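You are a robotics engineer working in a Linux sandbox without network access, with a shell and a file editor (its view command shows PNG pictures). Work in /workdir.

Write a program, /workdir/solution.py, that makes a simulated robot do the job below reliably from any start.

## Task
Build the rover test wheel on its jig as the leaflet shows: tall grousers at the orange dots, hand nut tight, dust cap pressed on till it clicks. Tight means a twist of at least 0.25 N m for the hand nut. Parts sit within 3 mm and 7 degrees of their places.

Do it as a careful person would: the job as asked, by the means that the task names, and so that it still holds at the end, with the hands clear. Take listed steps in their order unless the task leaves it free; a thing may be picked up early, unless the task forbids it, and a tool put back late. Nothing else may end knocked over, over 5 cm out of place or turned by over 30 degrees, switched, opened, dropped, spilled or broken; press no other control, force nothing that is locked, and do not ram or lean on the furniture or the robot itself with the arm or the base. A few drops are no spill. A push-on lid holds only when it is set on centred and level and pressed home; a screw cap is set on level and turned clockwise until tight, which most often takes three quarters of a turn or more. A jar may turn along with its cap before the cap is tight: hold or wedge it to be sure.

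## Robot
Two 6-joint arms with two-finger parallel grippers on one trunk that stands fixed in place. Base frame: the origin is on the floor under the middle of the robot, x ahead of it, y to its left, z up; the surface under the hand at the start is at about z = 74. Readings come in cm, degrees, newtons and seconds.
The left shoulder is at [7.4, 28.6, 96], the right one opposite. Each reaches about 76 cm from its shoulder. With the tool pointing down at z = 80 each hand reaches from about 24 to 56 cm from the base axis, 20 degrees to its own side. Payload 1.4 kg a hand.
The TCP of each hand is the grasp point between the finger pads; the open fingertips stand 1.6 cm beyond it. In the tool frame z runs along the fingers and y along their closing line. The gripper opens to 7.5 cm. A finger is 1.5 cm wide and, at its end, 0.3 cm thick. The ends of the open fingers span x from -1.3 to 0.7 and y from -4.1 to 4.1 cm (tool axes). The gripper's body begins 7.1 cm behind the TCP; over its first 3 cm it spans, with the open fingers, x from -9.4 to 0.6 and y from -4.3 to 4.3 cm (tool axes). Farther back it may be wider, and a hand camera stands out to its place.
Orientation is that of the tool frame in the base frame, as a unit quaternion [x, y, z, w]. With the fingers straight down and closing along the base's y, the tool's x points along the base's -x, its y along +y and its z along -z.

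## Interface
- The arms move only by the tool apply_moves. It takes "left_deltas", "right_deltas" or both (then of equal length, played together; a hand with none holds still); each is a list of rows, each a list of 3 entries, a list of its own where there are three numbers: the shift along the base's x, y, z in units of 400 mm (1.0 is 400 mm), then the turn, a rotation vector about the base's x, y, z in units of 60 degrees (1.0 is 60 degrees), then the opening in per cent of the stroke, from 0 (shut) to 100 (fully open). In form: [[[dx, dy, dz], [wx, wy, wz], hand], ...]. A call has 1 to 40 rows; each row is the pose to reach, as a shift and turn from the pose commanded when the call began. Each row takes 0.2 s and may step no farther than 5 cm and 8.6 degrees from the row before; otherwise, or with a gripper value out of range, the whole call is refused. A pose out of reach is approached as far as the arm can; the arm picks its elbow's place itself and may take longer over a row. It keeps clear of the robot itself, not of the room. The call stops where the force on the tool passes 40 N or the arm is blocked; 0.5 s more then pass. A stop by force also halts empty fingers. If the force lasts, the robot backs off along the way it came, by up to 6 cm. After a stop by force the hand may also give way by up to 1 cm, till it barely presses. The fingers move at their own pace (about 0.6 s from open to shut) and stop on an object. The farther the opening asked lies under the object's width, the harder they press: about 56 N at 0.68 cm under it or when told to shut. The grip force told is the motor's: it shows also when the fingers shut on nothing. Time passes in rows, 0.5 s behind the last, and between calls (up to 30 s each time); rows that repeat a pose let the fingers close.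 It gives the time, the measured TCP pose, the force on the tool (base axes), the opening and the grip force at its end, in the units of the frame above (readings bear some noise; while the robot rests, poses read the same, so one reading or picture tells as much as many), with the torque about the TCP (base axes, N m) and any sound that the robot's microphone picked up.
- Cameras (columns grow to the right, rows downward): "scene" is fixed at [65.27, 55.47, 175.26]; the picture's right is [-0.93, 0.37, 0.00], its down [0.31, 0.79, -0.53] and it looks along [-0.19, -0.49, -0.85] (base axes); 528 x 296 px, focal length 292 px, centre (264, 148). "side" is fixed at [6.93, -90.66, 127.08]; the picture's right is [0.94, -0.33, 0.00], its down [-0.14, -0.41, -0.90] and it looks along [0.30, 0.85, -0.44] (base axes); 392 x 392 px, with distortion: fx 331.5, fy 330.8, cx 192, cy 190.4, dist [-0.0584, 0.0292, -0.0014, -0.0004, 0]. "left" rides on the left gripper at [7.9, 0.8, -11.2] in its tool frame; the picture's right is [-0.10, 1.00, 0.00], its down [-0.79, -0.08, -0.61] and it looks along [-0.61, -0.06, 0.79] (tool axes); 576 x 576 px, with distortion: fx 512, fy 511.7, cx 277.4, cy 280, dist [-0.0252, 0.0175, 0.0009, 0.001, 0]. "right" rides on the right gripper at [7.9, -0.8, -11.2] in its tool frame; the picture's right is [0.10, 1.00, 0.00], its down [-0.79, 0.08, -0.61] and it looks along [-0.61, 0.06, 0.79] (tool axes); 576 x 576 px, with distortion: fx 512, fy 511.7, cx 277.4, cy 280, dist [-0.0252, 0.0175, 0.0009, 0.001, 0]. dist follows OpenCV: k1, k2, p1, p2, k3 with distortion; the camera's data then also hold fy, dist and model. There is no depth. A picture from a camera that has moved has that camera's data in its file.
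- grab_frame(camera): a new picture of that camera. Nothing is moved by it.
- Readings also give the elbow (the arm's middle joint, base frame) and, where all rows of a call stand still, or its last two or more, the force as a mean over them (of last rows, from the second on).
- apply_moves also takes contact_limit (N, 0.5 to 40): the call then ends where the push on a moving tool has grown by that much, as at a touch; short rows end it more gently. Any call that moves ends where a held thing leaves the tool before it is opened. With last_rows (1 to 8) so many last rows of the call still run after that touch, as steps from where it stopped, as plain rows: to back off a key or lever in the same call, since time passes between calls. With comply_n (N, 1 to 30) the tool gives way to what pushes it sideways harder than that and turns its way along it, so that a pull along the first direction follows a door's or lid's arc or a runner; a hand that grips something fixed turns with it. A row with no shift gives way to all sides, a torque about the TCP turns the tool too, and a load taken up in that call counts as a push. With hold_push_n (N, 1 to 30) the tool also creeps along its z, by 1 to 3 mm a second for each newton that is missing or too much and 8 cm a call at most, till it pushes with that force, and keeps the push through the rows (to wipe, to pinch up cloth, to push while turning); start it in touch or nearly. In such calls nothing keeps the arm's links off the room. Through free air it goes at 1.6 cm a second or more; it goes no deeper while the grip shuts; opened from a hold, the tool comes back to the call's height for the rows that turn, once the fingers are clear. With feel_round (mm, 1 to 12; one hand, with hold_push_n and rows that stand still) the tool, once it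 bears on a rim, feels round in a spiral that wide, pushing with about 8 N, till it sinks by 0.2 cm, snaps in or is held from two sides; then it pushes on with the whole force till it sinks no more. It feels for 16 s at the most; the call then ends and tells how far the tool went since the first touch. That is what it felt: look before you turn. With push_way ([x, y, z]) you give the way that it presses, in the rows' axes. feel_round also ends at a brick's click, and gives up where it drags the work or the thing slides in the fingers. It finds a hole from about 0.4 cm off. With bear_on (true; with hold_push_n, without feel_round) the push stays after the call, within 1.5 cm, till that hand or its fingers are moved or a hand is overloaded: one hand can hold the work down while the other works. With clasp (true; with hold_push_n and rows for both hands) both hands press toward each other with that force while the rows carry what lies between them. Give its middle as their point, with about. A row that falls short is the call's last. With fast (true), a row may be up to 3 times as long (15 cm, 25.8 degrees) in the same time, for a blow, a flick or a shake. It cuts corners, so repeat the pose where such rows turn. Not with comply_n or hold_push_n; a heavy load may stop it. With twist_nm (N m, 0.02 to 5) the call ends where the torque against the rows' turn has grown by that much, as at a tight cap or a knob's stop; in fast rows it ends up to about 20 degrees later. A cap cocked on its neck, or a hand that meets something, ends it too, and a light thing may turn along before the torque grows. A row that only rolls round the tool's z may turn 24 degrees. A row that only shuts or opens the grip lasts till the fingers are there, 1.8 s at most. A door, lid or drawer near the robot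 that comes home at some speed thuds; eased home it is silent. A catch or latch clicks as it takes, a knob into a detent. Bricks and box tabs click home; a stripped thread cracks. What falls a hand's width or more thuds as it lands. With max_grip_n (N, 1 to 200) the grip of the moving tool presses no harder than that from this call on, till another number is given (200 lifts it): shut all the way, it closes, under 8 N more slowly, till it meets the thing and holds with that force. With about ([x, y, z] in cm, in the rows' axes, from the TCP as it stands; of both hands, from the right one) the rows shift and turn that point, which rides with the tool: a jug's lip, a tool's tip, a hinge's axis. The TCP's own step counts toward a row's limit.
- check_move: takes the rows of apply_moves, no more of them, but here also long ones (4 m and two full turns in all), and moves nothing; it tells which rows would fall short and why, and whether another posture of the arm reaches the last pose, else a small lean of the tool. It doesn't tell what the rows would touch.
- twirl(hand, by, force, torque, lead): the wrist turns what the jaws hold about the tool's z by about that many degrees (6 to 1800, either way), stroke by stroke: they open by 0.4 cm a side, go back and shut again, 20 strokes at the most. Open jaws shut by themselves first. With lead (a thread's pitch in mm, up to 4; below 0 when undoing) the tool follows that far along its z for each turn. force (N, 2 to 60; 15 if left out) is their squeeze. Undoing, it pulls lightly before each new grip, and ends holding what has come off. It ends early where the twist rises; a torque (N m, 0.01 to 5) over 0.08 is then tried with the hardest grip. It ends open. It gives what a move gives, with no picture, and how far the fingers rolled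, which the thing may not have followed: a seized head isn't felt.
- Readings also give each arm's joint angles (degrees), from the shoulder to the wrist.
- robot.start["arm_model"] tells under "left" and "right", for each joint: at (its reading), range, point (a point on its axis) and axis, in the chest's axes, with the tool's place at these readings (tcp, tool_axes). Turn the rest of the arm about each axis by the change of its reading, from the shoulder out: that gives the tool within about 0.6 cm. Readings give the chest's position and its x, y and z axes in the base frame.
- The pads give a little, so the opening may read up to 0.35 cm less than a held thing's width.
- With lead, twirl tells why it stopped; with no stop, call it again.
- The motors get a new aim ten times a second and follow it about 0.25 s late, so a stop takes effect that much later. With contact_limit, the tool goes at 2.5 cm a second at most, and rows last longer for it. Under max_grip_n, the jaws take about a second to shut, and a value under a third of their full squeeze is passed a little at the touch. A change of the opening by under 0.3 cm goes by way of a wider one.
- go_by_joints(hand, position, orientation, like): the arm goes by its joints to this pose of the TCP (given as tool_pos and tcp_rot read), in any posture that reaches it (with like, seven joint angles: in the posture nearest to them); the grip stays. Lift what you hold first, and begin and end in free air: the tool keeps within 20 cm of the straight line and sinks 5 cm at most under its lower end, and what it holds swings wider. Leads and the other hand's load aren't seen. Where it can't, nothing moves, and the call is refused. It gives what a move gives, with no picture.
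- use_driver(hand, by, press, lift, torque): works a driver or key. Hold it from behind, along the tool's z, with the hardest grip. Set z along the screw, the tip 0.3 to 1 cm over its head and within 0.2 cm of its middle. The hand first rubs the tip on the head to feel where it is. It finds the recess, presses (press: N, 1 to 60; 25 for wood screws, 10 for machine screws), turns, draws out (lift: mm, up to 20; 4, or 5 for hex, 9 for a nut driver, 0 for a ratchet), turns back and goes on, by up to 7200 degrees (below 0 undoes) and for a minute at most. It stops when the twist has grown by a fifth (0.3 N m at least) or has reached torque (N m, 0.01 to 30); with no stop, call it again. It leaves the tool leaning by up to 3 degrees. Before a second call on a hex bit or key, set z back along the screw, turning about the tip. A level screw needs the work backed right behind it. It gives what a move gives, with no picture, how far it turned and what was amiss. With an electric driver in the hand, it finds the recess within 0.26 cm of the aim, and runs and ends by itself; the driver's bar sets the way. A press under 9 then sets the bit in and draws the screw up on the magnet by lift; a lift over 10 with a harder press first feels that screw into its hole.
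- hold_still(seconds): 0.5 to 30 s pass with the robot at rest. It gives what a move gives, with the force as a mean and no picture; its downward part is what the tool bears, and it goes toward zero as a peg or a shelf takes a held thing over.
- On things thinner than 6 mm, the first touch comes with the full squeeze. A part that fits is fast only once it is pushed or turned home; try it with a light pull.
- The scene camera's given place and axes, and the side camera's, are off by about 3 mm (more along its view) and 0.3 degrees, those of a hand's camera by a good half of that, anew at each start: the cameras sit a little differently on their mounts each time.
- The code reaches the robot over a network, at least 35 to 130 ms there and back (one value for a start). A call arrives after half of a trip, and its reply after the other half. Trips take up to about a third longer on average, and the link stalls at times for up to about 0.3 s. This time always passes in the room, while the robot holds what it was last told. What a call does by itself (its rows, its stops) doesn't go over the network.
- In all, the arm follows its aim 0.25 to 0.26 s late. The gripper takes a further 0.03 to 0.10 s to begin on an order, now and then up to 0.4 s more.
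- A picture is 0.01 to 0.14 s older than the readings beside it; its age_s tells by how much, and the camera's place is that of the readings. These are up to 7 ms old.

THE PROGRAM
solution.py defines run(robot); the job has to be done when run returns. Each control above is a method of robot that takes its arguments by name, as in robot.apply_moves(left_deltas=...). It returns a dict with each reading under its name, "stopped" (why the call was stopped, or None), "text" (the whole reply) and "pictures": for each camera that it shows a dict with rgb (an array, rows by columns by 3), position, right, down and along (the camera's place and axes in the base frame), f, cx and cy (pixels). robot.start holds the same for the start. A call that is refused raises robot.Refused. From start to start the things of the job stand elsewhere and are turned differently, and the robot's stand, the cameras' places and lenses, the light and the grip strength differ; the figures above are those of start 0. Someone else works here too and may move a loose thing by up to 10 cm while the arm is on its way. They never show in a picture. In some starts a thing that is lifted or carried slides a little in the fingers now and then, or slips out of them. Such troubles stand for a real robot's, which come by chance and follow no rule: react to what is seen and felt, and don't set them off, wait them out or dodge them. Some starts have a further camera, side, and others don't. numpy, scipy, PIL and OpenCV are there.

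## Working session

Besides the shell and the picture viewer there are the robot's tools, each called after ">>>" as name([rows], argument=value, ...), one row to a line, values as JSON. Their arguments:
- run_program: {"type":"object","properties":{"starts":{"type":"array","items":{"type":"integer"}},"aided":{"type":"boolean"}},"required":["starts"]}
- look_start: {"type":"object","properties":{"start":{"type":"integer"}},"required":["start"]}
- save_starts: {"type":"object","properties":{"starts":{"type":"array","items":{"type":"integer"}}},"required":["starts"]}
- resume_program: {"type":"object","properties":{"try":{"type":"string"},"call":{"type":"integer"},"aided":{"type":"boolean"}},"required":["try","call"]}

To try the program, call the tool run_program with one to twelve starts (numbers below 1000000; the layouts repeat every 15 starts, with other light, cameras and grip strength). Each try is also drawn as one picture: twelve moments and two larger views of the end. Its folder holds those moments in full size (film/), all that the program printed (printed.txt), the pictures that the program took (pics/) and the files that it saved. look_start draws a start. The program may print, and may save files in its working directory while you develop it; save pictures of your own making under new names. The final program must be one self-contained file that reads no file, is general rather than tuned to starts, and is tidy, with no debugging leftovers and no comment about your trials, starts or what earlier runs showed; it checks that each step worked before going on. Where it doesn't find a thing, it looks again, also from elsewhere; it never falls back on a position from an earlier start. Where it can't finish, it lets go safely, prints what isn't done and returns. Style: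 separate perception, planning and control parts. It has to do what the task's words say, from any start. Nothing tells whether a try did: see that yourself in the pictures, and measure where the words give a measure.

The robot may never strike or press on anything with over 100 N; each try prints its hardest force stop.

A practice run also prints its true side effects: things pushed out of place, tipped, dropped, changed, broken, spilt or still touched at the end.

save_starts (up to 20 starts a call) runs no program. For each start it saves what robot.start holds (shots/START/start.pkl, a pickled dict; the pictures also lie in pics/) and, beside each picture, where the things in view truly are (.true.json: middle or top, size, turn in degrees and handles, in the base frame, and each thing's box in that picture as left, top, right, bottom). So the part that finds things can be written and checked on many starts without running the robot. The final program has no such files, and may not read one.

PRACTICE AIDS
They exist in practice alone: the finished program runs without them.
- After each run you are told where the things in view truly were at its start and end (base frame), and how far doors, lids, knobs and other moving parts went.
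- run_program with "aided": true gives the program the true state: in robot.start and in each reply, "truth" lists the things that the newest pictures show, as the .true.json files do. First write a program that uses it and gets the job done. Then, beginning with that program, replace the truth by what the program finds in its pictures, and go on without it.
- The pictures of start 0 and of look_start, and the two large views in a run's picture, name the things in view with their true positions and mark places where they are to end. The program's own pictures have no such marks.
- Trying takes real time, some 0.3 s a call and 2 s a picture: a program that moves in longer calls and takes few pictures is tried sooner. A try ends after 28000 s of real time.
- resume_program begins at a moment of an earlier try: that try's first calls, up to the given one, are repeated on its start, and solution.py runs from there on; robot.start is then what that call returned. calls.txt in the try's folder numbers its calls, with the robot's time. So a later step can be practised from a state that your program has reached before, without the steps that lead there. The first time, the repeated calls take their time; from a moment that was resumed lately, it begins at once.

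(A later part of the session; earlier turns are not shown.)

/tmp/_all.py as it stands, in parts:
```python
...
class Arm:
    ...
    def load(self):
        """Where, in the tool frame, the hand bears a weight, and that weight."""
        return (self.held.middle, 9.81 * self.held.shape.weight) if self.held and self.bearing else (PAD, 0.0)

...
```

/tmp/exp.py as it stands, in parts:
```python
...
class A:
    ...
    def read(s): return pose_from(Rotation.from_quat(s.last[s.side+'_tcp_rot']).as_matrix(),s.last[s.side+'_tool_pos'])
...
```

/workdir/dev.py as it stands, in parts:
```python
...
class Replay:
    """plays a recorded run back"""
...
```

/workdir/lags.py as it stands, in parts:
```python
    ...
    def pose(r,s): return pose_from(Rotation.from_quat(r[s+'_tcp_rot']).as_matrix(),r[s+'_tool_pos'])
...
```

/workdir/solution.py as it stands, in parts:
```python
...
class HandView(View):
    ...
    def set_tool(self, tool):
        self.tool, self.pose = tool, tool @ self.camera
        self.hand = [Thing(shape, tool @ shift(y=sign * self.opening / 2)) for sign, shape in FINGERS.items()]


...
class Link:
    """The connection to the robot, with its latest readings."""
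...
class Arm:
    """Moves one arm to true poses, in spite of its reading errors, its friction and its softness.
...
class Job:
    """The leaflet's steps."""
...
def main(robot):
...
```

```bash
cd /workdir; cat src/g_control.py src/h_task.py
```

```text
# ======================================================================================
# Control
# ======================================================================================

class Link:
    """The connection to the robot, with its latest readings."""

    def __init__(self, robot):
        self.robot, self.readings = robot, dict(robot.start)

    def call(self, name, **arguments):
        try:
            reply = getattr(self.robot, name)(**arguments)
        except self.robot.Refused as refusal:
            raise Trouble(f"the robot refused: {refusal}") from refusal
        self.readings.update(reply)
        return reply

    def picture(self, camera):
        return self.call("grab_frame", camera=camera)["pictures"][camera]


class Arm:
    """Moves one arm to true poses, in spite of its reading errors, its friction and its softness.

    Each joint is a spring between its command and its place. The command leads the joint by the
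    friction, on the side toward which it moves, and by the sag under the load. A move ends with a
    run-up in which every joint turns the same way as in the descent that may follow.
    """

    COMPLIANCE = np.array([0.72, 0.72, 0.72, 5.7, 5.7, 5.7])
    FRICTION = np.array([0.15, 0.38, 0.25, 0.25, 0.3, 0.17])
    RUN_UP, RUN_UP_HEIGHT = np.array([0.55, 0.3, 0.0, 0.0, 0.5, 0.5]), 0.6
    EASING = (0.0, 0.0, 0.2, 0.45, 0.68, 0.86, 0.96, 1.0)
    ROW_LENGTH, ROW_TURN, MOST_ROWS = 4.2, 7.5, 40

    def __init__(self, link, side, calibration):
        self.link, self.side, self.calibration = link, side, calibration
        self.chain = calibration.chains[side]
        self.command, self.aim, self.ways = self.joints, self.joints, np.zeros(6)
        self.camera = inv(self.pose_as_read) @ View(link.readings["pictures"][side]).pose
        self.asked_opening, self.held, self.bearing = STROKE, None, False

    def reading(self, name):
        return self.link.readings[f"{self.side}_{name}"]

    @property
    def pose_as_read(self):
        return pose_from(Rotation.from_quat(self.reading("tcp_rot")).as_matrix(), self.reading("tool_pos"))

    @property
    def joints(self):
        return self.chain.inverse(self.pose_as_read)

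    @property
    def opening(self):
        return float(self.reading("grip_width"))

    @property
    def load(self):
        """Where, in the tool frame, the hand bears a weight, and that weight."""
        return (self.held.middle, 9.81 * self.held.shape.weight) if self.held and self.bearing else (PAD, 0.0)

    @property
    def tool(self):
        return self.tool_at(self.joints)

    def tool_at(self, joints):
        return self.calibration.tool(self.side, joints, self.load)

    def joints_for(self, tool):
        return self.calibration.joints(self.side, tool, self.load)

    def reachable(self, tools):
        joints = self.joints_for(np.asarray(tools))
        if self.chain.slack(joints).min() < 0.5:
            raise Trouble(f"a pose is out of the {self.side} arm's reach")
        return joints

    def look(self):
        """A picture from the hand's camera, placed as well as is known."""
        view = HandView(self.link.picture(self.side), self.side, self.joints, self.camera, self.opening, self.load)
        self.calibration.move_on(self.side, view.joints)
        self.calibration.place(view)
        return view

    # ----- rows

    def efforts(self, path, lengths, turn_limit):
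        """How many rows each step of a path of joints takes."""
        poses = self.chain.forward(path)
        steps = inv(poses[:-1]) @ poses[1:]
        turns = Rotation.from_matrix(steps[:, :3, :3]).magnitude() / RAD
        return np.maximum(norm(steps[:, :3, 3], axis=1) / lengths, turns / turn_limit)

    def timed(self, path, lengths):
        """Rows along a path of joints, no longer than the lengths given for its points."""
        lengths = np.broadcast_to(np.minimum(lengths, self.ROW_LENGTH), len(path))[1:]
        efforts = np.maximum(self.efforts(path, lengths, np.minimum(self.ROW_TURN, 3 * lengths)),
                             np.abs(np.diff(path, axis=0)).max(1) / 10)
        total = np.append(0, np.cumsum(efforts + 1e-9))
        marks = np.linspace(0, total[-1], 1 + math.ceil(total[-1]))[1:]
        return list(np.transpose([np.interp(marks, total, column) for column in path.T]))

    def straight(self, start, end, step):
        """Rows along a straight line of the tool, the last step shorter."""
        way = max(distance(start, end), norm(offset(inv(start) @ end)[3:]) / 6)
        count = max(1, math.ceil(way / step))
        shares = [(k + 1) / count for k in range(count - 1)] + ([1 - 0.3 / count] if way > 0.8 else []) + [1.0]
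        return list(self.reachable([blend(start, end, share) for share in shares]))

    def lead(self, joints):
        point, weight = self.load
        return self.ways * self.FRICTION + self.COMPLIANCE * self.chain.torques(joints, point, (0, 0, weight))

    def send(self, commands, opening=None, **options):
        """Sends joint commands as rows. Gives why the robot stopped, or None."""
        path = np.vstack([self.command, commands])
        counts = np.ceil(self.efforts(path, 4.8, 8.3) + 1e-9).astype(int)
        commands = np.vstack([np.linspace(a, b, count + 1)[1:] for a, b, count in zip(path, path[1:], counts)])
        self.asked_opening = self.asked_opening if opening is None else float(np.clip(opening, 0, STROKE))
        for first in range(0, len(commands), self.MOST_ROWS):
            some = commands[first:first + self.MOST_ROWS]
            start, poses = self.chain.forward(self.command), self.chain.forward(some)
            turns = Rotation.from_matrix(poses[:, :3, :3] @ start[:3, :3].T).as_rotvec(degrees=True)
            rows = [[((pose - start)[:3, 3] / 40).tolist(), (spin / 60).tolist(), 100 * self.asked_opening / STROKE]
                    for pose, spin in zip(poses, turns)]
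            reply = self.link.call("apply_moves", **{f"{self.side}_deltas": rows}, **options)
            self.command = some[-1]
            stopped = reply["stopped"] or ("out of reach" if "out of reach" in reply["text"] else None)
            if stopped:
                self.command, self.aim = self.joints, self.joints
                return stopped
        return None

    def follow(self, rows, opening=None, trust=1.0, **options):
        """Takes the joints through the rows. In free air, what is missed at the end is trusted to last."""
        commands = []
        for row in rows:
            self.ways = np.where(np.abs(row - self.aim) > 0.03, np.sign(row - self.aim), self.ways)
            self.aim = row
            commands.append(row + self.lead(row))
        stopped = self.send(commands, opening, **options)
        if stopped:
            raise Trouble(f"the {self.side} arm was stopped: {stopped}")
        self.command = self.command + trust * (self.joints - self.aim)

    # ----- moves

    def go(self, goal, path=None, lengths=2.0, opening=None, onward=(), trust=1.0):
        """Goes along the path, if one is given, to the goal joints, and on through the onward ones."""
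        down = self.chain.inverse(shift(z=-0.2) @ self.chain.forward(goal)) - goal
        start = goal - down * self.RUN_UP_HEIGHT / 0.2 - np.where(down < -0.002, -1, 1) * self.RUN_UP
        path = np.linspace(self.joints, goal, 5) if path is None else path
        rows = self.timed(path + (start - goal) * np.linspace(0, 1, len(path))[:, None] ** 3, lengths)
        rows += [start + share * (goal - start) for share in self.EASING[2 * bool(len(onward)):]]
        self.follow(rows + list(onward), opening, trust)

    def slide(self, tool, step, trust=0.0):
        """Moves the aim straight to a tool pose, whatever the tool meets."""
        self.follow(self.straight(self.tool_at(self.aim), tool, step), trust=trust)

    def lift(self, height, opening=None):
        """Goes straight up, as far as the arm reaches."""
        tool = self.tool
        joints = self.joints_for(np.array([shift(z=z) @ tool for z in np.linspace(0, height, 8)]))
        joints = joints[np.cumprod(self.chain.slack(joints) > 1) > 0]
        if len(joints) > 1:
            self.follow(self.timed(joints, np.linspace(0.6, 3.0, len(joints))), opening, trust=0.5)

    def set_opening(self, opening):
        self.send([self.command], opening)

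    def set_bearing(self, bearing):
        """Takes the held part's weight over, or hands it over, with the tool where it is."""
        self.bearing = bearing
        self.follow([self.joints] * 2, trust=0.0)


# ======================================================================================
# The task
# ======================================================================================

class Job:
    """The leaflet's steps."""

    def __init__(self, robot):
        self.link = Link(robot)
        jig_pose = self.rough_jig_pose()
        self.calibration = Calibration(robot.start, jig_pose)
        self.bench = Bench(jig_pose)
        self.eyes = Eyes(self.calibration, self.bench)
        self.arms = [Arm(self.link, side, self.calibration) for side in SIDES]
        self.planner = Planner(self.bench, self.arms)
        self.empty = {shape: list(seats) for shape, seats in STEPS.items()}

    @property
    def wanted(self):
        return {shape: len(seats) for shape, seats in self.empty.items()}

    def rough_jig_pose(self):
        chart = Chart((22, 78), (-40, 40), 0.5)
        pictures = self.link.readings["pictures"]
        for camera in ("scene", "left", "right", "side"):
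            if camera in pictures:
                guesses = guess_flat(View(pictures[camera]), JIG, chart, MAT_Z, count=1)
                if guesses and guesses[0][0] > 0.55:
                    return guesses[0][1]
        raise Trouble("the jig is not to be seen")

    # ----- getting about

    def travel(self, arm, tool, opening=None, ignore=(), onward=()):
        """Takes a hand to a pose by a free way, with the other arm out of the way."""
        self.park(self.planner.other(arm))
        self.go(arm, arm.reachable(tool), opening, ignore, onward)

    def go(self, arm, goal, opening=None, ignore=(), onward=(), trust=1.0):
        width = arm.opening if opening is None else max(opening, arm.opening)
        path, room = self.planner.route(arm, goal, width, ignore)
        arm.go(goal, path, np.maximum(1.4 * room, 1.5), opening, onward, trust)

    def park(self, arm):
        home = np.array([20.0 * SIDES[arm.side], 2, -2, 75, 0, 0])
        if norm(arm.joints - home) > 10:
            self.go(arm, home)

    def look_at(self, arm, point, away, choice=0, **wishes):
        """A view of a point; later choices look from other sides."""
        tools = self.planner.viewpoints(arm, np.array(point, float), away, **wishes)
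        if not len(tools):
            return None
        if choice:
            tools = self.planner.spread_out(arm, tools[:25], choice + 1)
        self.travel(arm, tools[min(choice, len(tools) - 1)], None if arm.held else STROKE)
        return arm.look()

    # ----- getting to know the bench

    def calibrate(self, arm):
        """Learns an arm's errors from views of the bare jig."""
        tools = self.planner.viewpoints(arm, self.bench.jig.pose[:3, 3] + (0, 0, 4), 31, tilt=-20)
        tools = tools[tools[:, 2, 3] > MAT_Z + STUD_TOP + 4]
        sighted, camera = 0, None
        for tool in self.planner.spread_out(arm, tools[:60], 4):
            self.travel(arm, tool, STROKE)
            view = arm.look()
            if camera is None:
                camera = camera_on_hand(view)
                arm.camera = view.camera = arm.camera if camera is None else camera
                self.calibration.place(view)
            sighted += self.eyes.sight_jig(view)
        if sighted < 2:
            raise Trouble(f"the {arm.side} hand's camera does not find the jig")

    def sweep(self, arm, choice=0):
        """Views of this arm's half of the bench."""
        x, y = self.bench.jig.pose[:2, 3]
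        sign, views = SIDES[arm.side], []
        for ahead, aside in ((-19, 10), (0, 20), (-1, 39), (-19, 32)):
            view = self.look_at(arm, (x + ahead, y + sign * aside, MAT_Z), 37, choice, tilt=5, heading=0)
            if view:
                for shape in (DRUM, COVER):
                    fit = self.eyes.spot_flat(view, shape) if self.wanted[shape] else None
                    if fit and fit.seen > 0.5 and fit.support > 0.6:
                        self.eyes.learn_level(view, fit)
                views.append(view)
        return views

    def survey(self, choice=0, calibrate=False):
        views = []
        for arm in self.arms[::-1]:
            if calibrate:
                self.calibrate(arm)
            views += self.sweep(arm, choice)
        for view in views:
            self.calibration.place(view)
        self.eyes.reseat()
        self.eyes.take_stock(views, self.wanted)

    def search(self, shape, place):
        """Looks for the parts of a shape that are missing, first round a place and then everywhere."""
        def missing():
            return len(self.bench.find(shape)) < self.wanted[shape]

        arm = min(self.arms, key=lambda arm: norm(arm.chain.base[:2, 3] - place[:2]))
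        for choice in range(2):
            view = missing() and self.look_at(arm, (*place[:2], MAT_Z), 36, choice, tilt=5)
            if view:
                self.eyes.sight_kind(view, shape)
        for choice in range(3):
            if missing() and (choice == 0 or not self.bench.find(shape)):
                self.survey(choice)

    # ----- taking parts up and setting them down

    def pick(self, move):
        """Takes up the part of a transfer where it is seen to lie."""
        arm, thing, grip = move.arm, move.source.thing, move.grip
        planned = thing.pose
        self.travel(arm, self.planner.look_before(arm, planned @ move.taken, thing), STROKE)
        if thing not in self.eyes.sight_kind(arm.look(), thing.shape, thing.middle):
            self.bench.forget(thing)
            raise Trouble(f"the {thing.shape.name} is not where it was")
        change = offset(inv(planned) @ thing.pose)
        note("pick", arm.side, thing.shape.name, thing.middle, "change", change, "cost", move.cost)
        if norm(change[:3]) > 2.5 or norm(change[3:]) > 15:
            raise Trouble(f"the {thing.shape.name} has moved")
        grasp = thing.pose @ move.taken
        hover = shift(z=move.source.rise) @ grasp
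        descent = arm.straight(hover, shift(z=-grip.press) @ grasp, 1.2)
        self.go(arm, arm.reachable(hover), grip.opening, [thing], descent, trust=0.0)
        miss = (inv(arm.tool) @ grasp @ shift(*PAD))[:3, 3] - PAD
        arm.set_opening(0.0)
        note(" miss", miss, "width", arm.opening, grip.width)
        self.bench.forget(thing)
        if abs(arm.opening - grip.width + 0.1) > 0.45:
            arm.set_opening(grip.opening)
            arm.lift(move.source.rise)
            raise Trouble(f"the fingers missed the {thing.shape.name}")
        arm.held, arm.bearing = Thing(thing.shape, shift(miss[X], 0, miss[Z]) @ inv(grip.pose)), True
        arm.lift(move.source.rise)

    def release(self, arm, grip, rise, resting=True):
        """Lets the held part go and draws the hand up. Gives the part."""
        thing = Thing(arm.held.shape, arm.tool @ arm.held.pose)
        if resting:
            arm.set_bearing(False)
        arm.set_opening(grip.opening)
        arm.held = None
        arm.lift(rise)
        return thing

    def set_down(self, move):
        """Sets the held part down on the mat."""
        arm, grip = move.arm, move.grip
        goal = move.target.pose @ move.put @ inv(grip.pose)
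        self.travel(arm, shift(z=move.target.rise) @ goal @ inv(arm.held.pose))
        self.eyes.sight_held(arm.look(), arm.held)
        hover, rest = (shift(z=z) @ goal @ inv(arm.held.pose) for z in (1.5, -0.25))
        arm.go(arm.reachable(hover), onward=arm.straight(hover, rest, 0.6), trust=0.0)
        self.bench.loose.append(self.release(arm, grip, 4.0))

    # ----- putting parts on the jig

    def align(self, arm, seat, twin):
        """Brings the held part over its seat, by sight. Gives the pose of the seated part."""
        goal = self.bench.seat_pose(seat) @ twin
        self.travel(arm, shift(z=seat.clear) @ goal @ inv(arm.held.pose))
        for count in range(5):
            if count < 2:
                view = arm.look()
                before = arm.held.pose
                fit = self.eyes.sight_held(view, arm.held)
                anchor = self.eyes.sight_wheel(view, [Thing(seat.shape, view.tool @ arm.held.pose)])
                goal = self.bench.seat_pose(seat) @ twin
                note(" look", fit and (round(fit.support, 2), fit.count), offset(inv(before) @ arm.held.pose), anchor and anchor.shape.name)
            hover = shift(z=seat.clear) @ goal
            error = offset(inv(hover) @ arm.tool @ arm.held.pose)
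            note("  err", error, "q", arm.joints - arm.aim)
            if norm(error[:2]) < seat.play and norm(error[3:]) < 1.5:
                break
            arm.go(arm.reachable(hover @ inv(arm.held.pose)), trust=0.6)
        return goal

    def lower(self, arm, goal, height, step, trust=0.0):
        """Lowers the held part to a height over the goal. Gives how far above that it stays."""
        wanted = shift(z=height) @ goal
        arm.slide(wanted @ inv(arm.held.pose), step, trust)
        note(" lower", height, offset(inv(wanted) @ arm.tool @ arm.held.pose), arm.reading("ft_force"))
        return (arm.tool @ arm.held.pose - wanted)[Z, 3]

    def insert(self, move):
        """Threads the held part on to its guide. Gives the pose of the seated part."""
        arm, seat = move.arm, move.target.seat
        twin = move.put @ inv(move.grip.pose)
        for _ in range(3):
            goal = self.align(arm, seat, twin)
            if seat.clear > seat.entry + 2:
                self.lower(arm, goal, seat.entry + 0.8, 1.2, trust=0.7)
            if self.lower(arm, goal, max(seat.entry - 1.1, 0), 0.4) < 0.55:
                return goal
            arm.lift(seat.clear - seat.entry + 0.3)
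        raise Trouble(f"the {seat.shape.name} does not go in")

    def mount(self, move):
        arm, seat = move.arm, move.target.seat
        drop = move.target.drop
        goal = self.insert(move)
        self.lower(arm, goal, drop or -0.4, 0.9)
        self.release(arm, move.grip, min(seat.clear - drop, 7.0), resting=not drop)
        self.bench.mounted.append(Thing(seat.shape, self.bench.jig.pose @ seat.pose, seat.pose))
        self.empty[seat.shape].remove(seat)

    def install(self, shape):
        failures, place = 0, self.bench.jig.middle
        while self.empty[shape]:
            try:
                self.search(shape, place)
                move = self.planner.next_transfer(self.empty[shape])
                place = move.source.thing.middle
                self.pick(move)
                if move.target.seat:
                    self.mount(move)
                else:
                    self.set_down(move)
            except Trouble as trouble:
                note("TROUBLE", trouble)
                failures += 1
                if failures > 3 or any(arm.held for arm in self.arms):
                    raise


def run(robot):
    job = Job(robot)
    job.survey(calibrate=True)
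    for shape in STEPS:
        job.install(shape)
```

```bash
cd /workdir; cat dev.py devtail.py show.py /tmp/m.py
```

```text
import glob,pickle,sys
def source(parts='abcdefghij'):
    return ''.join(open(f).read() for f in sorted(glob.glob('/workdir/src/*.py')) if f.split('/')[-1][0] in parts)
def load(g,parts='abcdefghij'):
    open('/tmp/_all.py','w').write(source(parts)); exec(compile(source(parts),'/tmp/_all.py','exec'),g)
    g['np'].set_printoptions(precision=2,suppress=True,linewidth=170)
def start(s): return pickle.load(open(f'/workdir/shots/{s}/start.pkl','rb'))
def overlay(g,view,things,size=400,pad=10,others=(),box=None):
    import numpy as np, cv2
    P=[];F=[]
    for t in things:
        pts,found,n,sg,seen=g['match_edges'](view,t,[*view.hand,*others],2)
        u=view.project(g['transform'](t.pose,pts)); P.append(u); F.append(np.nan_to_num(np.linalg.norm(found-u,axis=1),nan=9)<1)
    P=np.vstack(P) if P else np.zeros((0,2)); F=np.concatenate(F) if F else []
    if box is not None: c,h=np.array(box[:2],float),box[2]
    elif len(P): c=(P.min(0)+P.max(0))/2; h=(P.max(0)-P.min(0)).max()/2+pad
    else: c,h=np.array([288,288.]),288
    z=size/(2*h); M=np.array([[z,0,size/2-z*c[0]],[0,z,size/2-z*c[1]]])
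    im=cv2.warpAffine((255*(np.clip(view.image[:,:,::-1],0,255)/255)**.8).astype('uint8'),M,(size,size),flags=cv2.INTER_CUBIC)
    for u,f in zip(P,F): cv2.circle(im,tuple(np.round((M@np.r_[u,1])*16).astype(int).tolist()),16,(0,255,0) if f else (255,0,255),-1,cv2.LINE_AA,4)
    return im
def build(main=None):
    s=source()
    if main is None: s=s.replace('def run(robot):','def main(robot):')
    else: s=s.replace('def run(robot):','def _run(robot):')+'\n'+open(main).read()
    open('/workdir/solution.py','w').write(s+open('/workdir/devtail.py').read())
class Done(BaseException): pass
class Replay:
    """plays a recorded run back"""
    class Refused(Exception): pass
    def __init__(s,run,upto=10**9):
        s.start,s.log=pickle.load(open(f'/workdir/runs/{run}/log.pkl','rb')); s.k=0; s.upto=upto
        s.pics=[f for f in sorted(glob.glob(f'/workdir/runs/{run}/pics/*.png'),key=lambda f:int(f.split('/')[-1].split('_')[0])) if not f.split('/')[-1].startswith('000_')]; s.p=0
    def __getattr__(s,name):
        def call(**kw):
            import cv2,copy
            if s.k>=min(len(s.log),s.upto): raise Done()
            n,k,r=s.log[s.k]
            if n!=name: print('replay diverges at',s.k,n,name); raise Done()
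            s.k+=1; r=copy.deepcopy(r)
            for c,p in r['pictures'].items():
                assert c in s.pics[s.p]; p['rgb']=cv2.imread(s.pics[s.p])[:,:,::-1].copy(); s.p+=1
            return r
        return call
def load_dev(g,main=None):
    s=source().replace('def run(robot):','def main(robot):' if main is None else 'def _run(robot):')+('\n'+open(main).read() if main else '')+open('/workdir/devtail.py').read()
    open('/tmp/_all.py','w').write(s); g['ECHO']=True; exec(compile(s,'/tmp/_all.py','exec'),g)
def truth(s):
    import json
    T={}
    for f in glob.glob(f'/workdir/shots/{s%15}/pics/*.true.json'):
        for t in json.load(open(f))['things']: T[(t['name'],tuple(t['centre']))]=t
    return list(T.values())
class Fake:
    """kinematic stand-in: no physics, start pictures only"""
    class Refused(Exception): pass
    def __init__(s,g,st): s.g=g; s.start=st; s.r=dict(st); s.t=0; s.rows=0
    def apply_moves(s,**kw):
        g=s.g; np=g['np']; R=g['Rotation']
        for side in ('left','right'):
            rows=kw.get(side+'_deltas')
            if rows:
                P=np.array([[0,0,0]]+[r[0] for r in rows])*40; W=R.from_rotvec(np.array([[0,0,0]]+[r[1] for r in rows])*60,degrees=True)
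                assert len(rows)<=40 and np.linalg.norm(np.diff(P,axis=0),axis=1).max()<=5 and np.degrees((W[1:]*W[:-1].inv()).magnitude()).max()<=8.6,(np.diff(P,axis=0),np.degrees((W[1:]*W[:-1].inv()).magnitude()))
                s.r[side+'_tool_pos']=list(s.r[side+'_tool_pos']+P[-1]); s.r[side+'_tcp_rot']=list((W[-1]*R.from_quat(s.r[side+'_tcp_rot'])).as_quat()); s.r[side+'_grip_width']=rows[-1][2]*.075
                s.t+=.2*len(rows)+.6
        return dict(s.r,stopped=None,text='',time=s.t,pictures={})
    def grab_frame(s,camera): return dict(pictures={camera:s.start['pictures'][camera]},text='',stopped=None)


# ---------------------------------------------------------------- development only
import pickle, time, traceback
np.set_printoptions(precision=2, suppress=True, linewidth=170)
LOG = []
def note(*a):
    s = ' '.join(f'{x:.2f}' if isinstance(x, float) else str(x) for x in a)
    s = f'[{len(LOG)} t{LOG[-1][2].get("time", 0) if LOG else 0:.0f} cpu{time.process_time():.0f}] ' + s
    if globals().get('ECHO'): print(s)
    else: open('notes.txt', 'a').write(s + '\n')
class Logged:
    def __init__(s, robot):
        s.robot, s.start, s.Refused, s.t = robot, robot.start, robot.Refused, 0
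    def __getattr__(s, name):
        def call(**kw):
            r = getattr(s.robot, name)(**kw); s.t = r.get('time', s.t)
            slim = dict(r, time=s.t, pictures={c: {k: v for k, v in p.items() if k != 'rgb'} for c, p in r.get('pictures', {}).items()})
            LOG.append((name, kw, slim))
            if r.get('stopped') or 'out of reach' in r['text']: note('STOP', r.get('stopped'), [l for l in r['text'].split('\n') if 'out of reach' in l][:1])
            snd = [l for l in r['text'].split('\n') if 'sound' in l or 'heard' in l]
            if snd: note('SOUND', snd)
            return r
        return call
def run(robot):
    try: main(Logged(robot))
    except Exception: print(traceback.format_exc()[-900:]); note(traceback.format_exc())
    finally:
        if not globals().get('ECHO'): pickle.dump((robot.start, LOG), open('log.pkl', 'wb'))
import dev,sys,tile,warnings
warnings.simplefilter('ignore')
# show.py RUN call,call,... : replays with the run's own solution.py and overlays at the looks
run=sys.argv[1]; ks=eval(sys.argv[2]+','); half=int(sys.argv[3]) if len(sys.argv)>3 else 160
import os
src=open(f'runs/{run}/solution.py').read() if os.path.exists(f'runs/{run}/solution.py') else open('solution.py').read()
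ECHO=True; exec(compile(src,'sol','exec')); note=lambda *a:None
rep=dev.Replay(run,max(ks)); ims=[]; sw=Eyes.sight_wheel; SAVE={}
def sight(s,view,held=(),sw=sw):
    r=sw(s,view,held)
    if rep.k in ks:
        c=view.project(held[0].middle[None])[0]-(0,half*.3) if held else (288,200)
        ims.append(dev.overlay(globals(),view,[*held,*([r] if r else [])],size=600,box=(*c,half),others=held))
    return r
Eyes.sight_wheel=sight
try: main(rep)
except dev.Done: pass
tile.tile(ims,'v/a.png',min(3,len(ims)),1)
def main(robot):
    job=Job(robot); job.survey(calibrate=True)
    if abs(job.bench.jig.pose[1,3]+1.6)<2.5:
        for shape in (SPACER,DRUM,TALL,SHORT): job.install(shape)
        job.look_at(job.arms[0], job.bench.jig.pose[:3,3]+(0,0,8), 26)
    else:
        for shape in (SPACER,DRUM,COVER,WASHER): job.install(shape)
        move=job.planner.next_transfer(job.empty[NUT]); job.pick(move)
        goal=job.align(move.arm,move.target.seat,move.put@inv(move.grip.pose))
        job.goal=goal; job.move=move
        pickle.dump(len(LOG),open('n.pkl','wb'))
```

```bash
cd /workdir; sed -i 's/^run=sys.argv\[1\]/RUN=sys.argv[1]/; s#runs/{run}/#runs/{RUN}/#g; s/dev.Replay(run,/dev.Replay(RUN,/' show.py; cat runs/011_start4/notes.txt | tail -75
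```

```text
[84 t194 cpu37]   err [ 0.01  0.07  0.14  0.31 -0.03 -0.2 ] q [ 0.03 -0.17  0.08 -0.17 -0.07  0.21]
[85 t196 cpu37]  lower 4.50 [-0.04  0.16  0.04  0.24  0.19  0.06] [-5.3, -3.3, -0.4]
[86 t197 cpu37]  lower 2.40 [-0.11  0.19  0.11  0.12  0.2   0.19] [0.2, -0.6, 1.2]
[91 t208 cpu38] pick left tall grouser [26.35 14.28 77.71] change [ 0.62 -0.84  0.05 -1.02 -0.24  1.44] cost 0.82
[93 t213 cpu38]  miss [ 0.13 -0.07 -0.07] width 2.90 3.00
[96 t220 cpu39]  look (0.82, 100.0) [ 0.03  0.1   0.05  0.05 -0.42 -0.96] wheel drum
[96 t220 cpu39]   err [ 0.07 -0.03 -0.32 -0.18 -0.61 -1.27] q [ 0.08  0.01  0.44 -0.41 -0.38  0.2 ]
[97 t221 cpu39]  lower 4.50 [-0.12  0.14  0.92  0.6   0.2   0.33] [-1.5, 0.7, 0.7]
[100 t225 cpu39]  look (0.85, 104.0) [ 0.   -0.02  0.02  0.08  0.04 -0.11] wheel drum
[100 t225 cpu39]   err [ 0.1  -0.07 -0.19 -0.33  0.25 -0.1 ] q [-0.16  0.31 -0.14  0.21  0.2  -0.14]
[102 t228 cpu39]  look (0.95, 116.0) [-0.   -0.    0.01  0.04  0.01 -0.29] wheel drum
[102 t228 cpu39]   err [-0.18 -0.07  0.22  0.34 -0.04 -0.38] q [ 0.12 -0.56  0.64 -0.48 -0.23  0.17]
[103 t230 cpu39]   err [-0.1   0.01  0.17 -0.07  0.17  0.11] q [ 0.04  0.2  -0.74  0.6   0.2  -0.03]
[104 t232 cpu39]   err [-0.04  0.14  0.    0.23  0.35 -0.02] q [-0.1   0.07 -0.09 -0.24  0.35  0.  ]
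[105 t235 cpu39]   err [-0.06 -0.02  0.05  0.14  0.04  0.05] q [ 0.06 -0.26  0.38 -0.26  0.02  0.02]
[106 t237 cpu39]  lower 4.50 [0.02 0.08 0.22 0.43 0.01 0.04] [8.5, -9.0, 1.7]
[107 t238 cpu39]  lower 2.40 [ 0.06  0.06 -0.09  0.22 -0.04  0.03] [-5.6, 5.9, -1.1]
[111 t245 cpu40] pick left tall grouser [28.96 22.37 77.81] change [-0.14  0.06  0.05  1.18  0.19 -2.5 ] cost 1.59
[113 t250 cpu40]  miss [0.06 0.   0.07] width 2.90 3.00
[116 t258 cpu40]  look (0.94, 100.0) [-0.02 -0.26 -0.07 -0.48  0.1   0.65] wheel drum
[116 t258 cpu40]   err [-0.13 -0.15 -0.14 -0.63 -0.15  0.9 ] q [-0.26  0.53 -0.82  0.59  0.13 -0.3 ]
[118 t260 cpu41]  look (0.93, 99.0) [-0.   -0.04 -0.05  0.13 -0.14  0.08] wheel drum
[118 t260 cpu41]   err [ 0.04 -0.15 -0.18  0.15 -0.08 -0.18] q [ 0.15 -0.16  0.62 -0.59 -0.02  0.36]
[119 t263 cpu41]   err [ 0.18  0.04 -0.12 -0.1  -0.32  0.09] q [-0.1  -0.03  0.3   0.08  0.1  -0.19]
[120 t265 cpu41]   err [ 0.04 -0.05 -0.05 -0.05  0.04  0.22] q [ 0.04 -0.15  0.35 -0.22  0.05 -0.18]
[121 t267 cpu41]  lower 4.50 [-0.06 -0.1   0.28 -0.15  0.07 -0.2 ] [-0.3, 0.0, 1.2]
[122 t268 cpu41]  lower 2.40 [-0.08 -0.06  0.14 -0.14  0.07 -0.21] [-0.6, -1.1, 1.2]
[127 t281 cpu42] pick right tall grouser [33.73 22.2  77.92] change [-0.18  1.69  0.2  -0.6  -0.28 -3.73] cost 1.53
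[129 t286 cpu42]  miss [ 0.07 -0.06  0.06] width 2.93 3.00
[132 t292 cpu42]  look (0.94, 143.0) [ 0.   -0.67  0.34 -2.22 -0.3   2.49] wheel drum
[132 t292 cpu42]   err [ 0.12 -0.76  0.02 -2.51 -0.24  2.74] q [ 0.08  0.22  0.39 -0.66 -0.17  0.19]
[134 t295 cpu43]  look (0.95, 144.0) [-0.   -0.08  0.01  0.69  0.1   0.92] wheel drum
[134 t295 cpu43]   err [ 0.02 -0.26  0.2   0.81  0.17  0.79] q [-0.18 -0.09 -0.15  0.33  0.31 -0.17]
[135 t297 cpu43]   err [-0.13  0.04  0.03 -0.26  0.13 -0.02] q [ 0.15 -0.14  0.06  0.23 -0.26  0.09]
[136 t300 cpu43]   err [ 0.07  0.04 -0.03  0.27 -0.21 -0.09] q [-0.04 -0.16  0.52 -0.81  0.13  0.2 ]
[137 t302 cpu43]   err [ 0.11 -0.06  0.16  0.02 -0.1  -0.14] q [-0.09 -0.   -0.33  0.19 -0.03  0.05]
[139 t306 cpu43]  lower 4.50 [-0.03  0.12  0.36  0.29 -0.07  0.  ] [0.1, -0.1, 0.5]
[140 t308 cpu43]  lower 2.40 [ 0.04  0.19  0.49  0.41 -0.19  0.07] [-0.7, -0.2, 1.5]
[145 t320 cpu44] pick left short grouser [28.02 -5.74 77.76] change [-0.26 -0.49  0.01  0.6   0.29 -1.66] cost 0.66
[147 t326 cpu44]  miss [-0.07 -0.21  0.03] width 2.00 2.10
[150 t332 cpu45]  look (0.95, 100.0) [-0.05 -0.15  0.07  0.9   0.69 -0.97] wheel drum
[150 t332 cpu45]   err [ 0.05 -0.08  0.26  1.11  0.64 -1.13] q [ 0.04  0.34 -0.78  0.7   0.08 -0.05]
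[152 t334 cpu45]  look (0.93, 97.0) [-0.    0.03  0.02 -0.19  0.09 -0.76] wheel drum
[152 t334 cpu45]   err [-0.05 -0.   -0.07 -0.37  0.1  -0.89] q [ 0.01 -0.25  0.62 -0.48 -0.21  0.2 ]
[153 t336 cpu45]  lower 4.50 [ 0.09 -0.15  0.8  -0.51 -0.17 -0.05] [5.6, -3.5, 3.8]
[156 t340 cpu46]  look (0.96, 101.0) [ 0.   -0.03 -0.02  0.14 -0.08  0.21] wheel drum
[156 t340 cpu46]   err [ 0.08 -0.05 -0.03  0.05 -0.08  0.31] q [ 0.05  0.15 -0.17 -0.05 -0.11  0.05]
[158 t342 cpu46]  look (0.94, 98.0) [ 0.    0.    0.   -0.01 -0.05  0.08] wheel drum
[158 t342 cpu46]   err [-0.03 -0.02  0.11  0.02 -0.16 -0.18] q [-0.07  0.05 -0.31  0.25  0.02  0.16]
[159 t344 cpu46]  lower 4.50 [ 0.04 -0.09  0.81 -0.81 -0.51  0.03] [3.7, -2.2, 2.1]
[162 t347 cpu46]  look (0.97, 101.0) [ 0.   -0.01 -0.01  0.01 -0.03 -0.02] wheel drum
[162 t347 cpu46]   err [ 0.06 -0.06 -0.02 -0.1  -0.3   0.25] q [-0.03 -0.17  0.35 -0.46  0.27 -0.15]
[164 t350 cpu46]  look (0.94, 99.0) [ 0.    0.01  0.01 -0.01 -0.01  0.19] wheel drum
[164 t350 cpu46]   err [ 0.03 -0.1   0.16 -0.14  0.1   0.02] q [ 0.07  0.34 -0.93  0.57 -0.27  0.26]
[165 t352 cpu47]   err [-0.1  -0.02 -0.16  0.12  0.12  0.07] q [-0.09  0.15  0.05 -0.06  0.01 -0.18]
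[166 t355 cpu47]   err [-0.1   0.12 -0.14  0.21  0.14 -0.09] q [-0.02 -0.16  0.56 -0.13 -0.05  0.05]
[167 t357 cpu47]   err [-0.06  0.02  0.06 -0.14  0.08 -0.08] q [ 0.   -0.31  0.47 -0.24 -0.15  0.03]
[168 t359 cpu47]  lower 4.50 [ 0.1  -0.    0.83 -0.38 -0.38  0.11] [4.5, -1.5, 2.8]
[169 t360 cpu47] TROUBLE the short grouser does not go in
[169 t360 cpu47] Traceback (most recent call last):
  File "solution.py", line 2030, in run
    try: main(Logged(robot))
         ~~~~^^^^^^^^^^^^^^^
  File "solution.py", line 1997, in main
    for shape in (SPACER,DRUM,TALL,SHORT): job.install(shape)
                                           ~~~~~~~~~~~^^^^^^^
  File "solution.py", line 1978, in install
    self.mount(move)
    ~~~~~~~~~~^^^^^^
  File "solution.py", line 1963, in mount
    goal = self.insert(move)
  File "solution.py", line 1958, in insert
    raise Trouble(f"the {seat.shape.name} does not go in")
<run_path>.Trouble: the short grouser does not go in
```

```bash
cd /workdir; time python show.py 011_start4 "70,84,152,164,134,102" 170
```

```text
real	0m42.252s
user	0m42.229s
sys	0m0.956s
```

View /workdir/v/a.png

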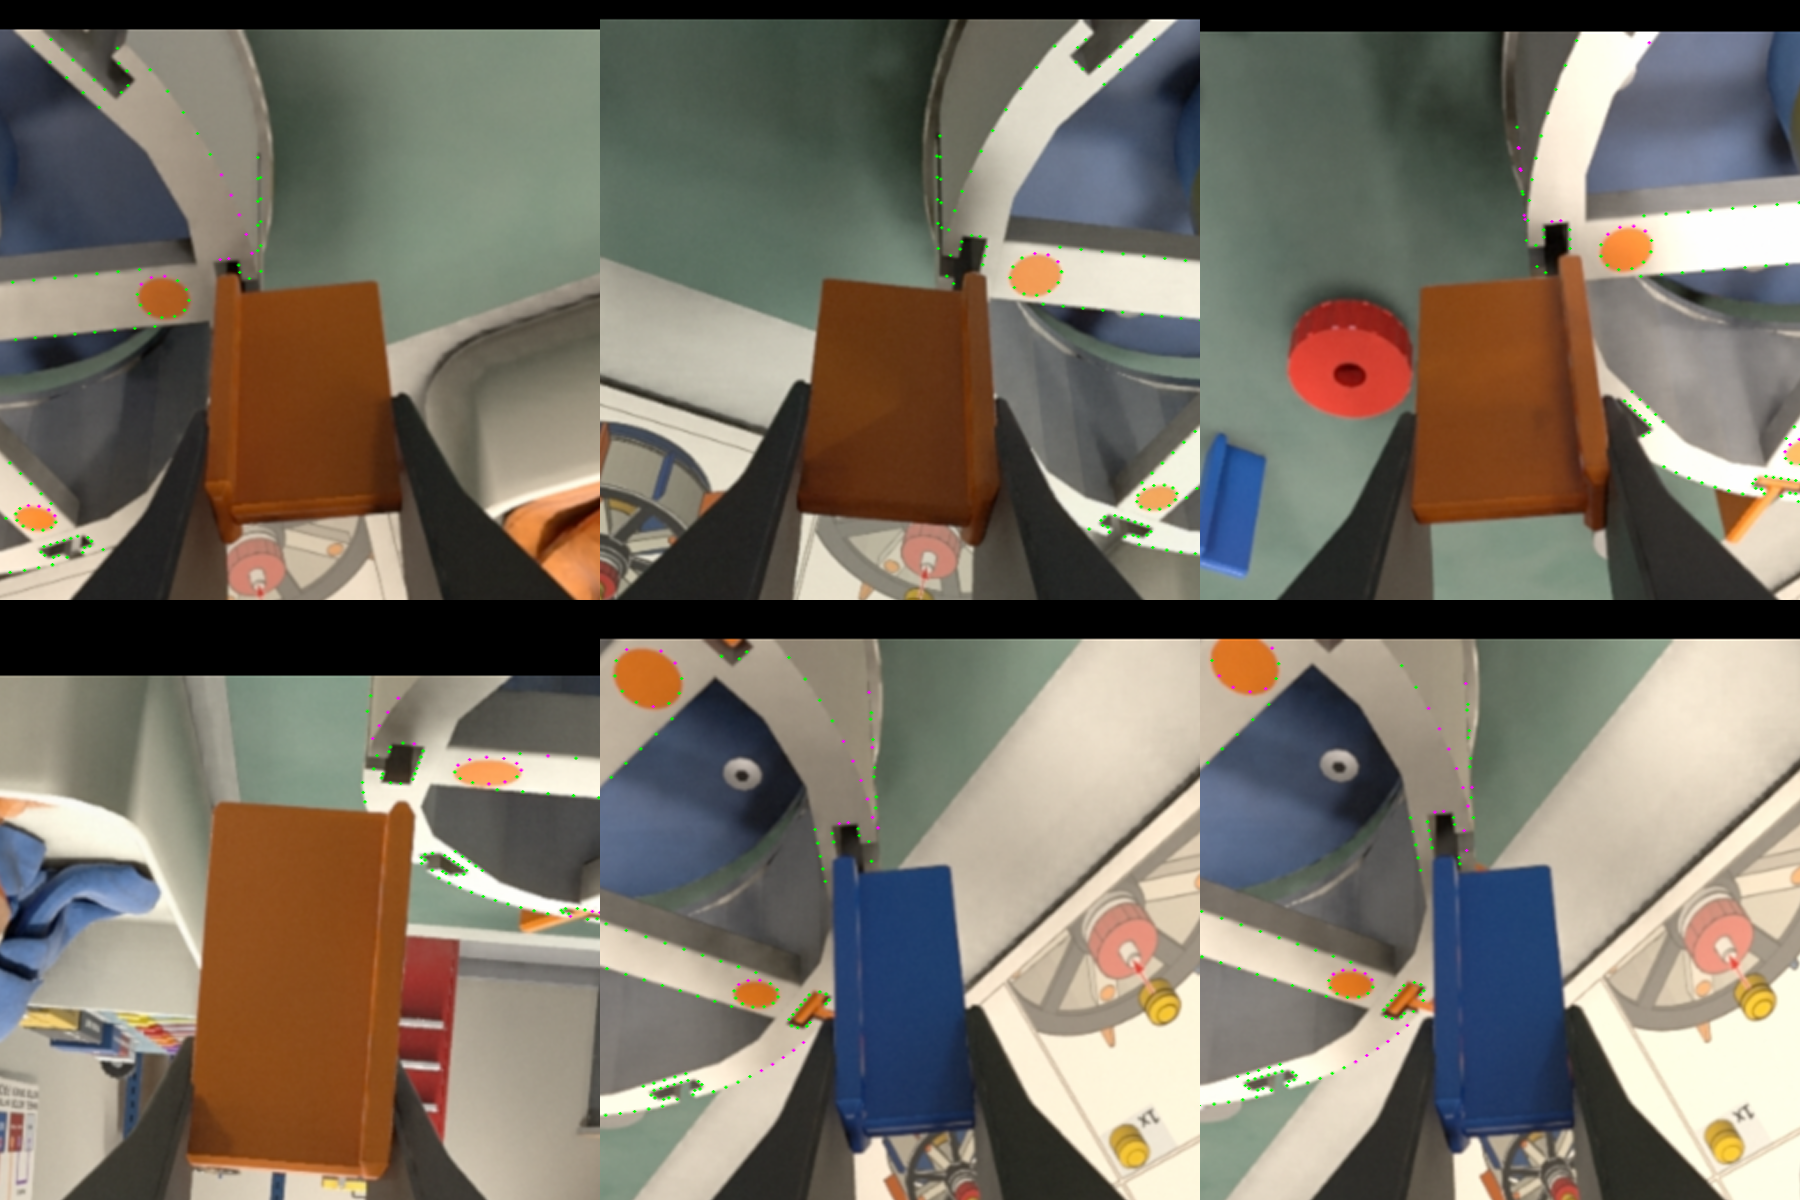

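```bash
cd /workdir; python -c "
import json,glob
d=json.load(open('shots/0/pics/000_scene.true.json')) if glob.glob('shots/0/pics/000_scene.true.json') else json.load(open(glob.glob('shots/0/pics/*.true.json')[0]))
print([k for k in d]); 
seen=set()
for t in d['things']:
    if t['name'][:8] not in seen: print(t); seen.add(t['name'][:8])
"; ls runs/011_start4 runs/011_start4/pics | head -70; cat tile.py
```

```text
['time_s', 'things']
{'name': 'hub spacer', 'centre': [29.5, -0.6, 75.8], 'size': [5.0, 5.0, 1.6], 'yaw': -131.0, 'tilt': 0, 'foot_top_z': [75.0, 76.6], 'box': [290, 135, 303, 147]}
{'name': 'wheel drum', 'centre': [46.6, 38.4, 78.0], 'size': [18.0, 17.4, 6.0], 'yaw': -111.0, 'tilt': 0, 'foot_top_z': [75.0, 81.0], 'box': [271, 217, 328, 278]}
{'name': 'tall grouser', 'centre': [26.5, 8.8, 77.8], 'size': [3.0, 1.4, 5.6], 'yaw': -94.0, 'tilt': 0, 'foot_top_z': [75.0, 80.5], 'box': [311, 148, 318, 161]}
{'name': 'short grouser', 'centre': [32.4, -12.1, 77.8], 'size': [2.1, 1.4, 5.6], 'yaw': 113.0, 'tilt': 0, 'foot_top_z': [75.0, 80.5], 'box': [276, 113, 282, 124]}
{'name': 'wheel cover', 'centre': [47.0, -36.3, 75.8], 'size': [18.0, 18.0, 1.6], 'yaw': -90.0, 'tilt': 0, 'foot_top_z': [75.0, 76.6], 'box': [210, 78, 249, 108]}
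{'name': 'thick washer', 'centre': [53.0, -20.3, 76.3], 'size': [3.8, 3.8, 0.6], 'yaw': -90.0, 'tilt': 0, 'foot_top_z': [76.0, 76.6], 'box': [222, 117, 232, 124]}
{'name': 'hand nut', 'centre': [41.3, -20.1, 75.9], 'size': [4.0, 4.0, 1.9], 'yaw': 11.0, 'tilt': 0, 'foot_top_z': [75.0, 76.9], 'box': [248, 109, 258, 118]}
{'name': 'dust cap', 'centre': [38.0, 11.7, 75.8], 'size': [2.0, 2.0, 1.7], 'yaw': 94.0, 'tilt': 0, 'foot_top_z': [75.0, 76.7]}
runs/011_start4:
calls.txt
film
film.png
log.pkl
notes.txt
pics
printed.txt
solution.py

runs/011_start4/pics:
000_left.json
000_left.png
000_right.json
000_right.png
000_scene.json
000_scene.png
000_side.json
000_side.png
004_right.json
004_right.png
006_right.json
006_right.png
009_right.json
009_right.png
011_right.json
011_right.png
014_right.json
014_right.png
016_right.json
016_right.png
019_right.json
019_right.png
021_right.json
021_right.png
025_left.json
025_left.png
028_left.json
028_left.png
030_left.json
030_left.png
033_left.json
033_left.png
035_left.json
035_left.png
038_left.json
038_left.png
040_left.json
040_left.png
043_left.json
043_left.png
046_left.json
046_left.png
052_left.json
052_left.png
055_left.json
055_left.png
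064_left.json
064_left.png
070_left.json
070_left.png
079_left.json
079_left.png
085_left.json
085_left.png
088_left.json
088_left.png
096_right.json
096_right.png
102_right.json
import sys, cv2, numpy as np
def tile(files, out, cols, scale=1.0):
    ims=[cv2.imread(f) if isinstance(f,str) else f for f in files]
    ims=[cv2.resize(i,None,fx=scale,fy=scale,interpolation=cv2.INTER_CUBIC if scale>1 else cv2.INTER_AREA) for i in ims]
    h=max(i.shape[0] for i in ims); w=max(i.shape[1] for i in ims)
    rows=(len(ims)+cols-1)//cols
    o=np.zeros((rows*h,cols*w,3),np.uint8)
    for k,i in enumerate(ims):
        o[(k//cols)*h:(k//cols)*h+i.shape[0],(k%cols)*w:(k%cols)*w+i.shape[1]]=i
    cv2.imwrite(out,o)
if __name__=='__main__':
    tile(sys.argv[4:],sys.argv[1],int(sys.argv[2]),float(sys.argv[3]))
```

```bash
cd /workdir; cat > looks.py <<'EOF'
import dev,sys,warnings,pickle,copy
warnings.simplefilter('ignore')
# looks.py RUN : replays the run with its own solution.py and saves the state at each picture as plain data
RUN=sys.argv[1]
ECHO=True; exec(compile(open(f'runs/{RUN}/solution.py').read(),'sol','exec')); note=lambda *a:None
rep=dev.Replay(RUN); OUT=[]; JOB=[]
init=Job.__init__
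def ini(s,robot): JOB.append(s); init(s,robot)
Job.__init__=ini
pic=Link.picture; LAST={}
def picture(s,c): LAST['p']=pic(s,c); return LAST['p']
Link.picture=picture
look=Arm.look
def lk(s):
    v=look(s); b=JOB[0].bench
    th=lambda t:(t.shape.name,t.pose.copy(),t.seat)
    OUT.append(dict(k=rep.k,picture=LAST['p'],side=s.side,joints=v.joints,camera=v.camera,opening=v.opening,load=v.load,tool=v.tool,
        held=s.held and th(s.held),mounted=[th(t) for t in b.mounted],loose=[th(t) for t in b.loose],jig=b.jig.pose.copy(),
        cal=(s.calibration.state.copy(),s.calibration.covariance.copy(),dict(s.calibration.seen_at)),truth=s.link.readings.get('truth')))
    return v
Arm.look=lk
try: main(rep)
except (dev.Done,Trouble): pass
pickle.dump((rep.start,OUT),open(f'runs/{RUN}/looks.pkl','wb')); print(RUN,len(OUT))
EOF
cat >> dev.py <<'EOF'
def restore(g,start,L):
    """bench, eyes, view and held part of a saved look"""
    S={s.name:s for s in g['STEPS']}
    cal=g['Calibration'](start,L['jig']); cal.state,cal.covariance,cal.seen_at=L['cal'][0].copy(),L['cal'][1].copy(),dict(L['cal'][2])
    b=g['Bench'](L['jig']); T=lambda t:g['Thing'](S[t[0]],t[1].copy(),t[2])
    b.mounted=[T(t) for t in L['mounted']]; b.loose=[T(t) for t in L['loose']]
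    v=g['HandView'](L['picture'],L['side'],L['joints'],L['camera'],L['opening'],L['load']); v.set_tool(L['tool'])
    return g['Eyes'](cal,b),v,L['held'] and T(L['held'])
def looks(run): return pickle.load(open(f'/workdir/runs/{run}/looks.pkl','rb'))
EOF
(python looks.py 011_start4; python looks.py 011_start2) & (python looks.py 011_start0; python looks.py 011_start6); wait
```

```text
011_start4 44
011_start0 41
011_start2 29
011_start6 32
```

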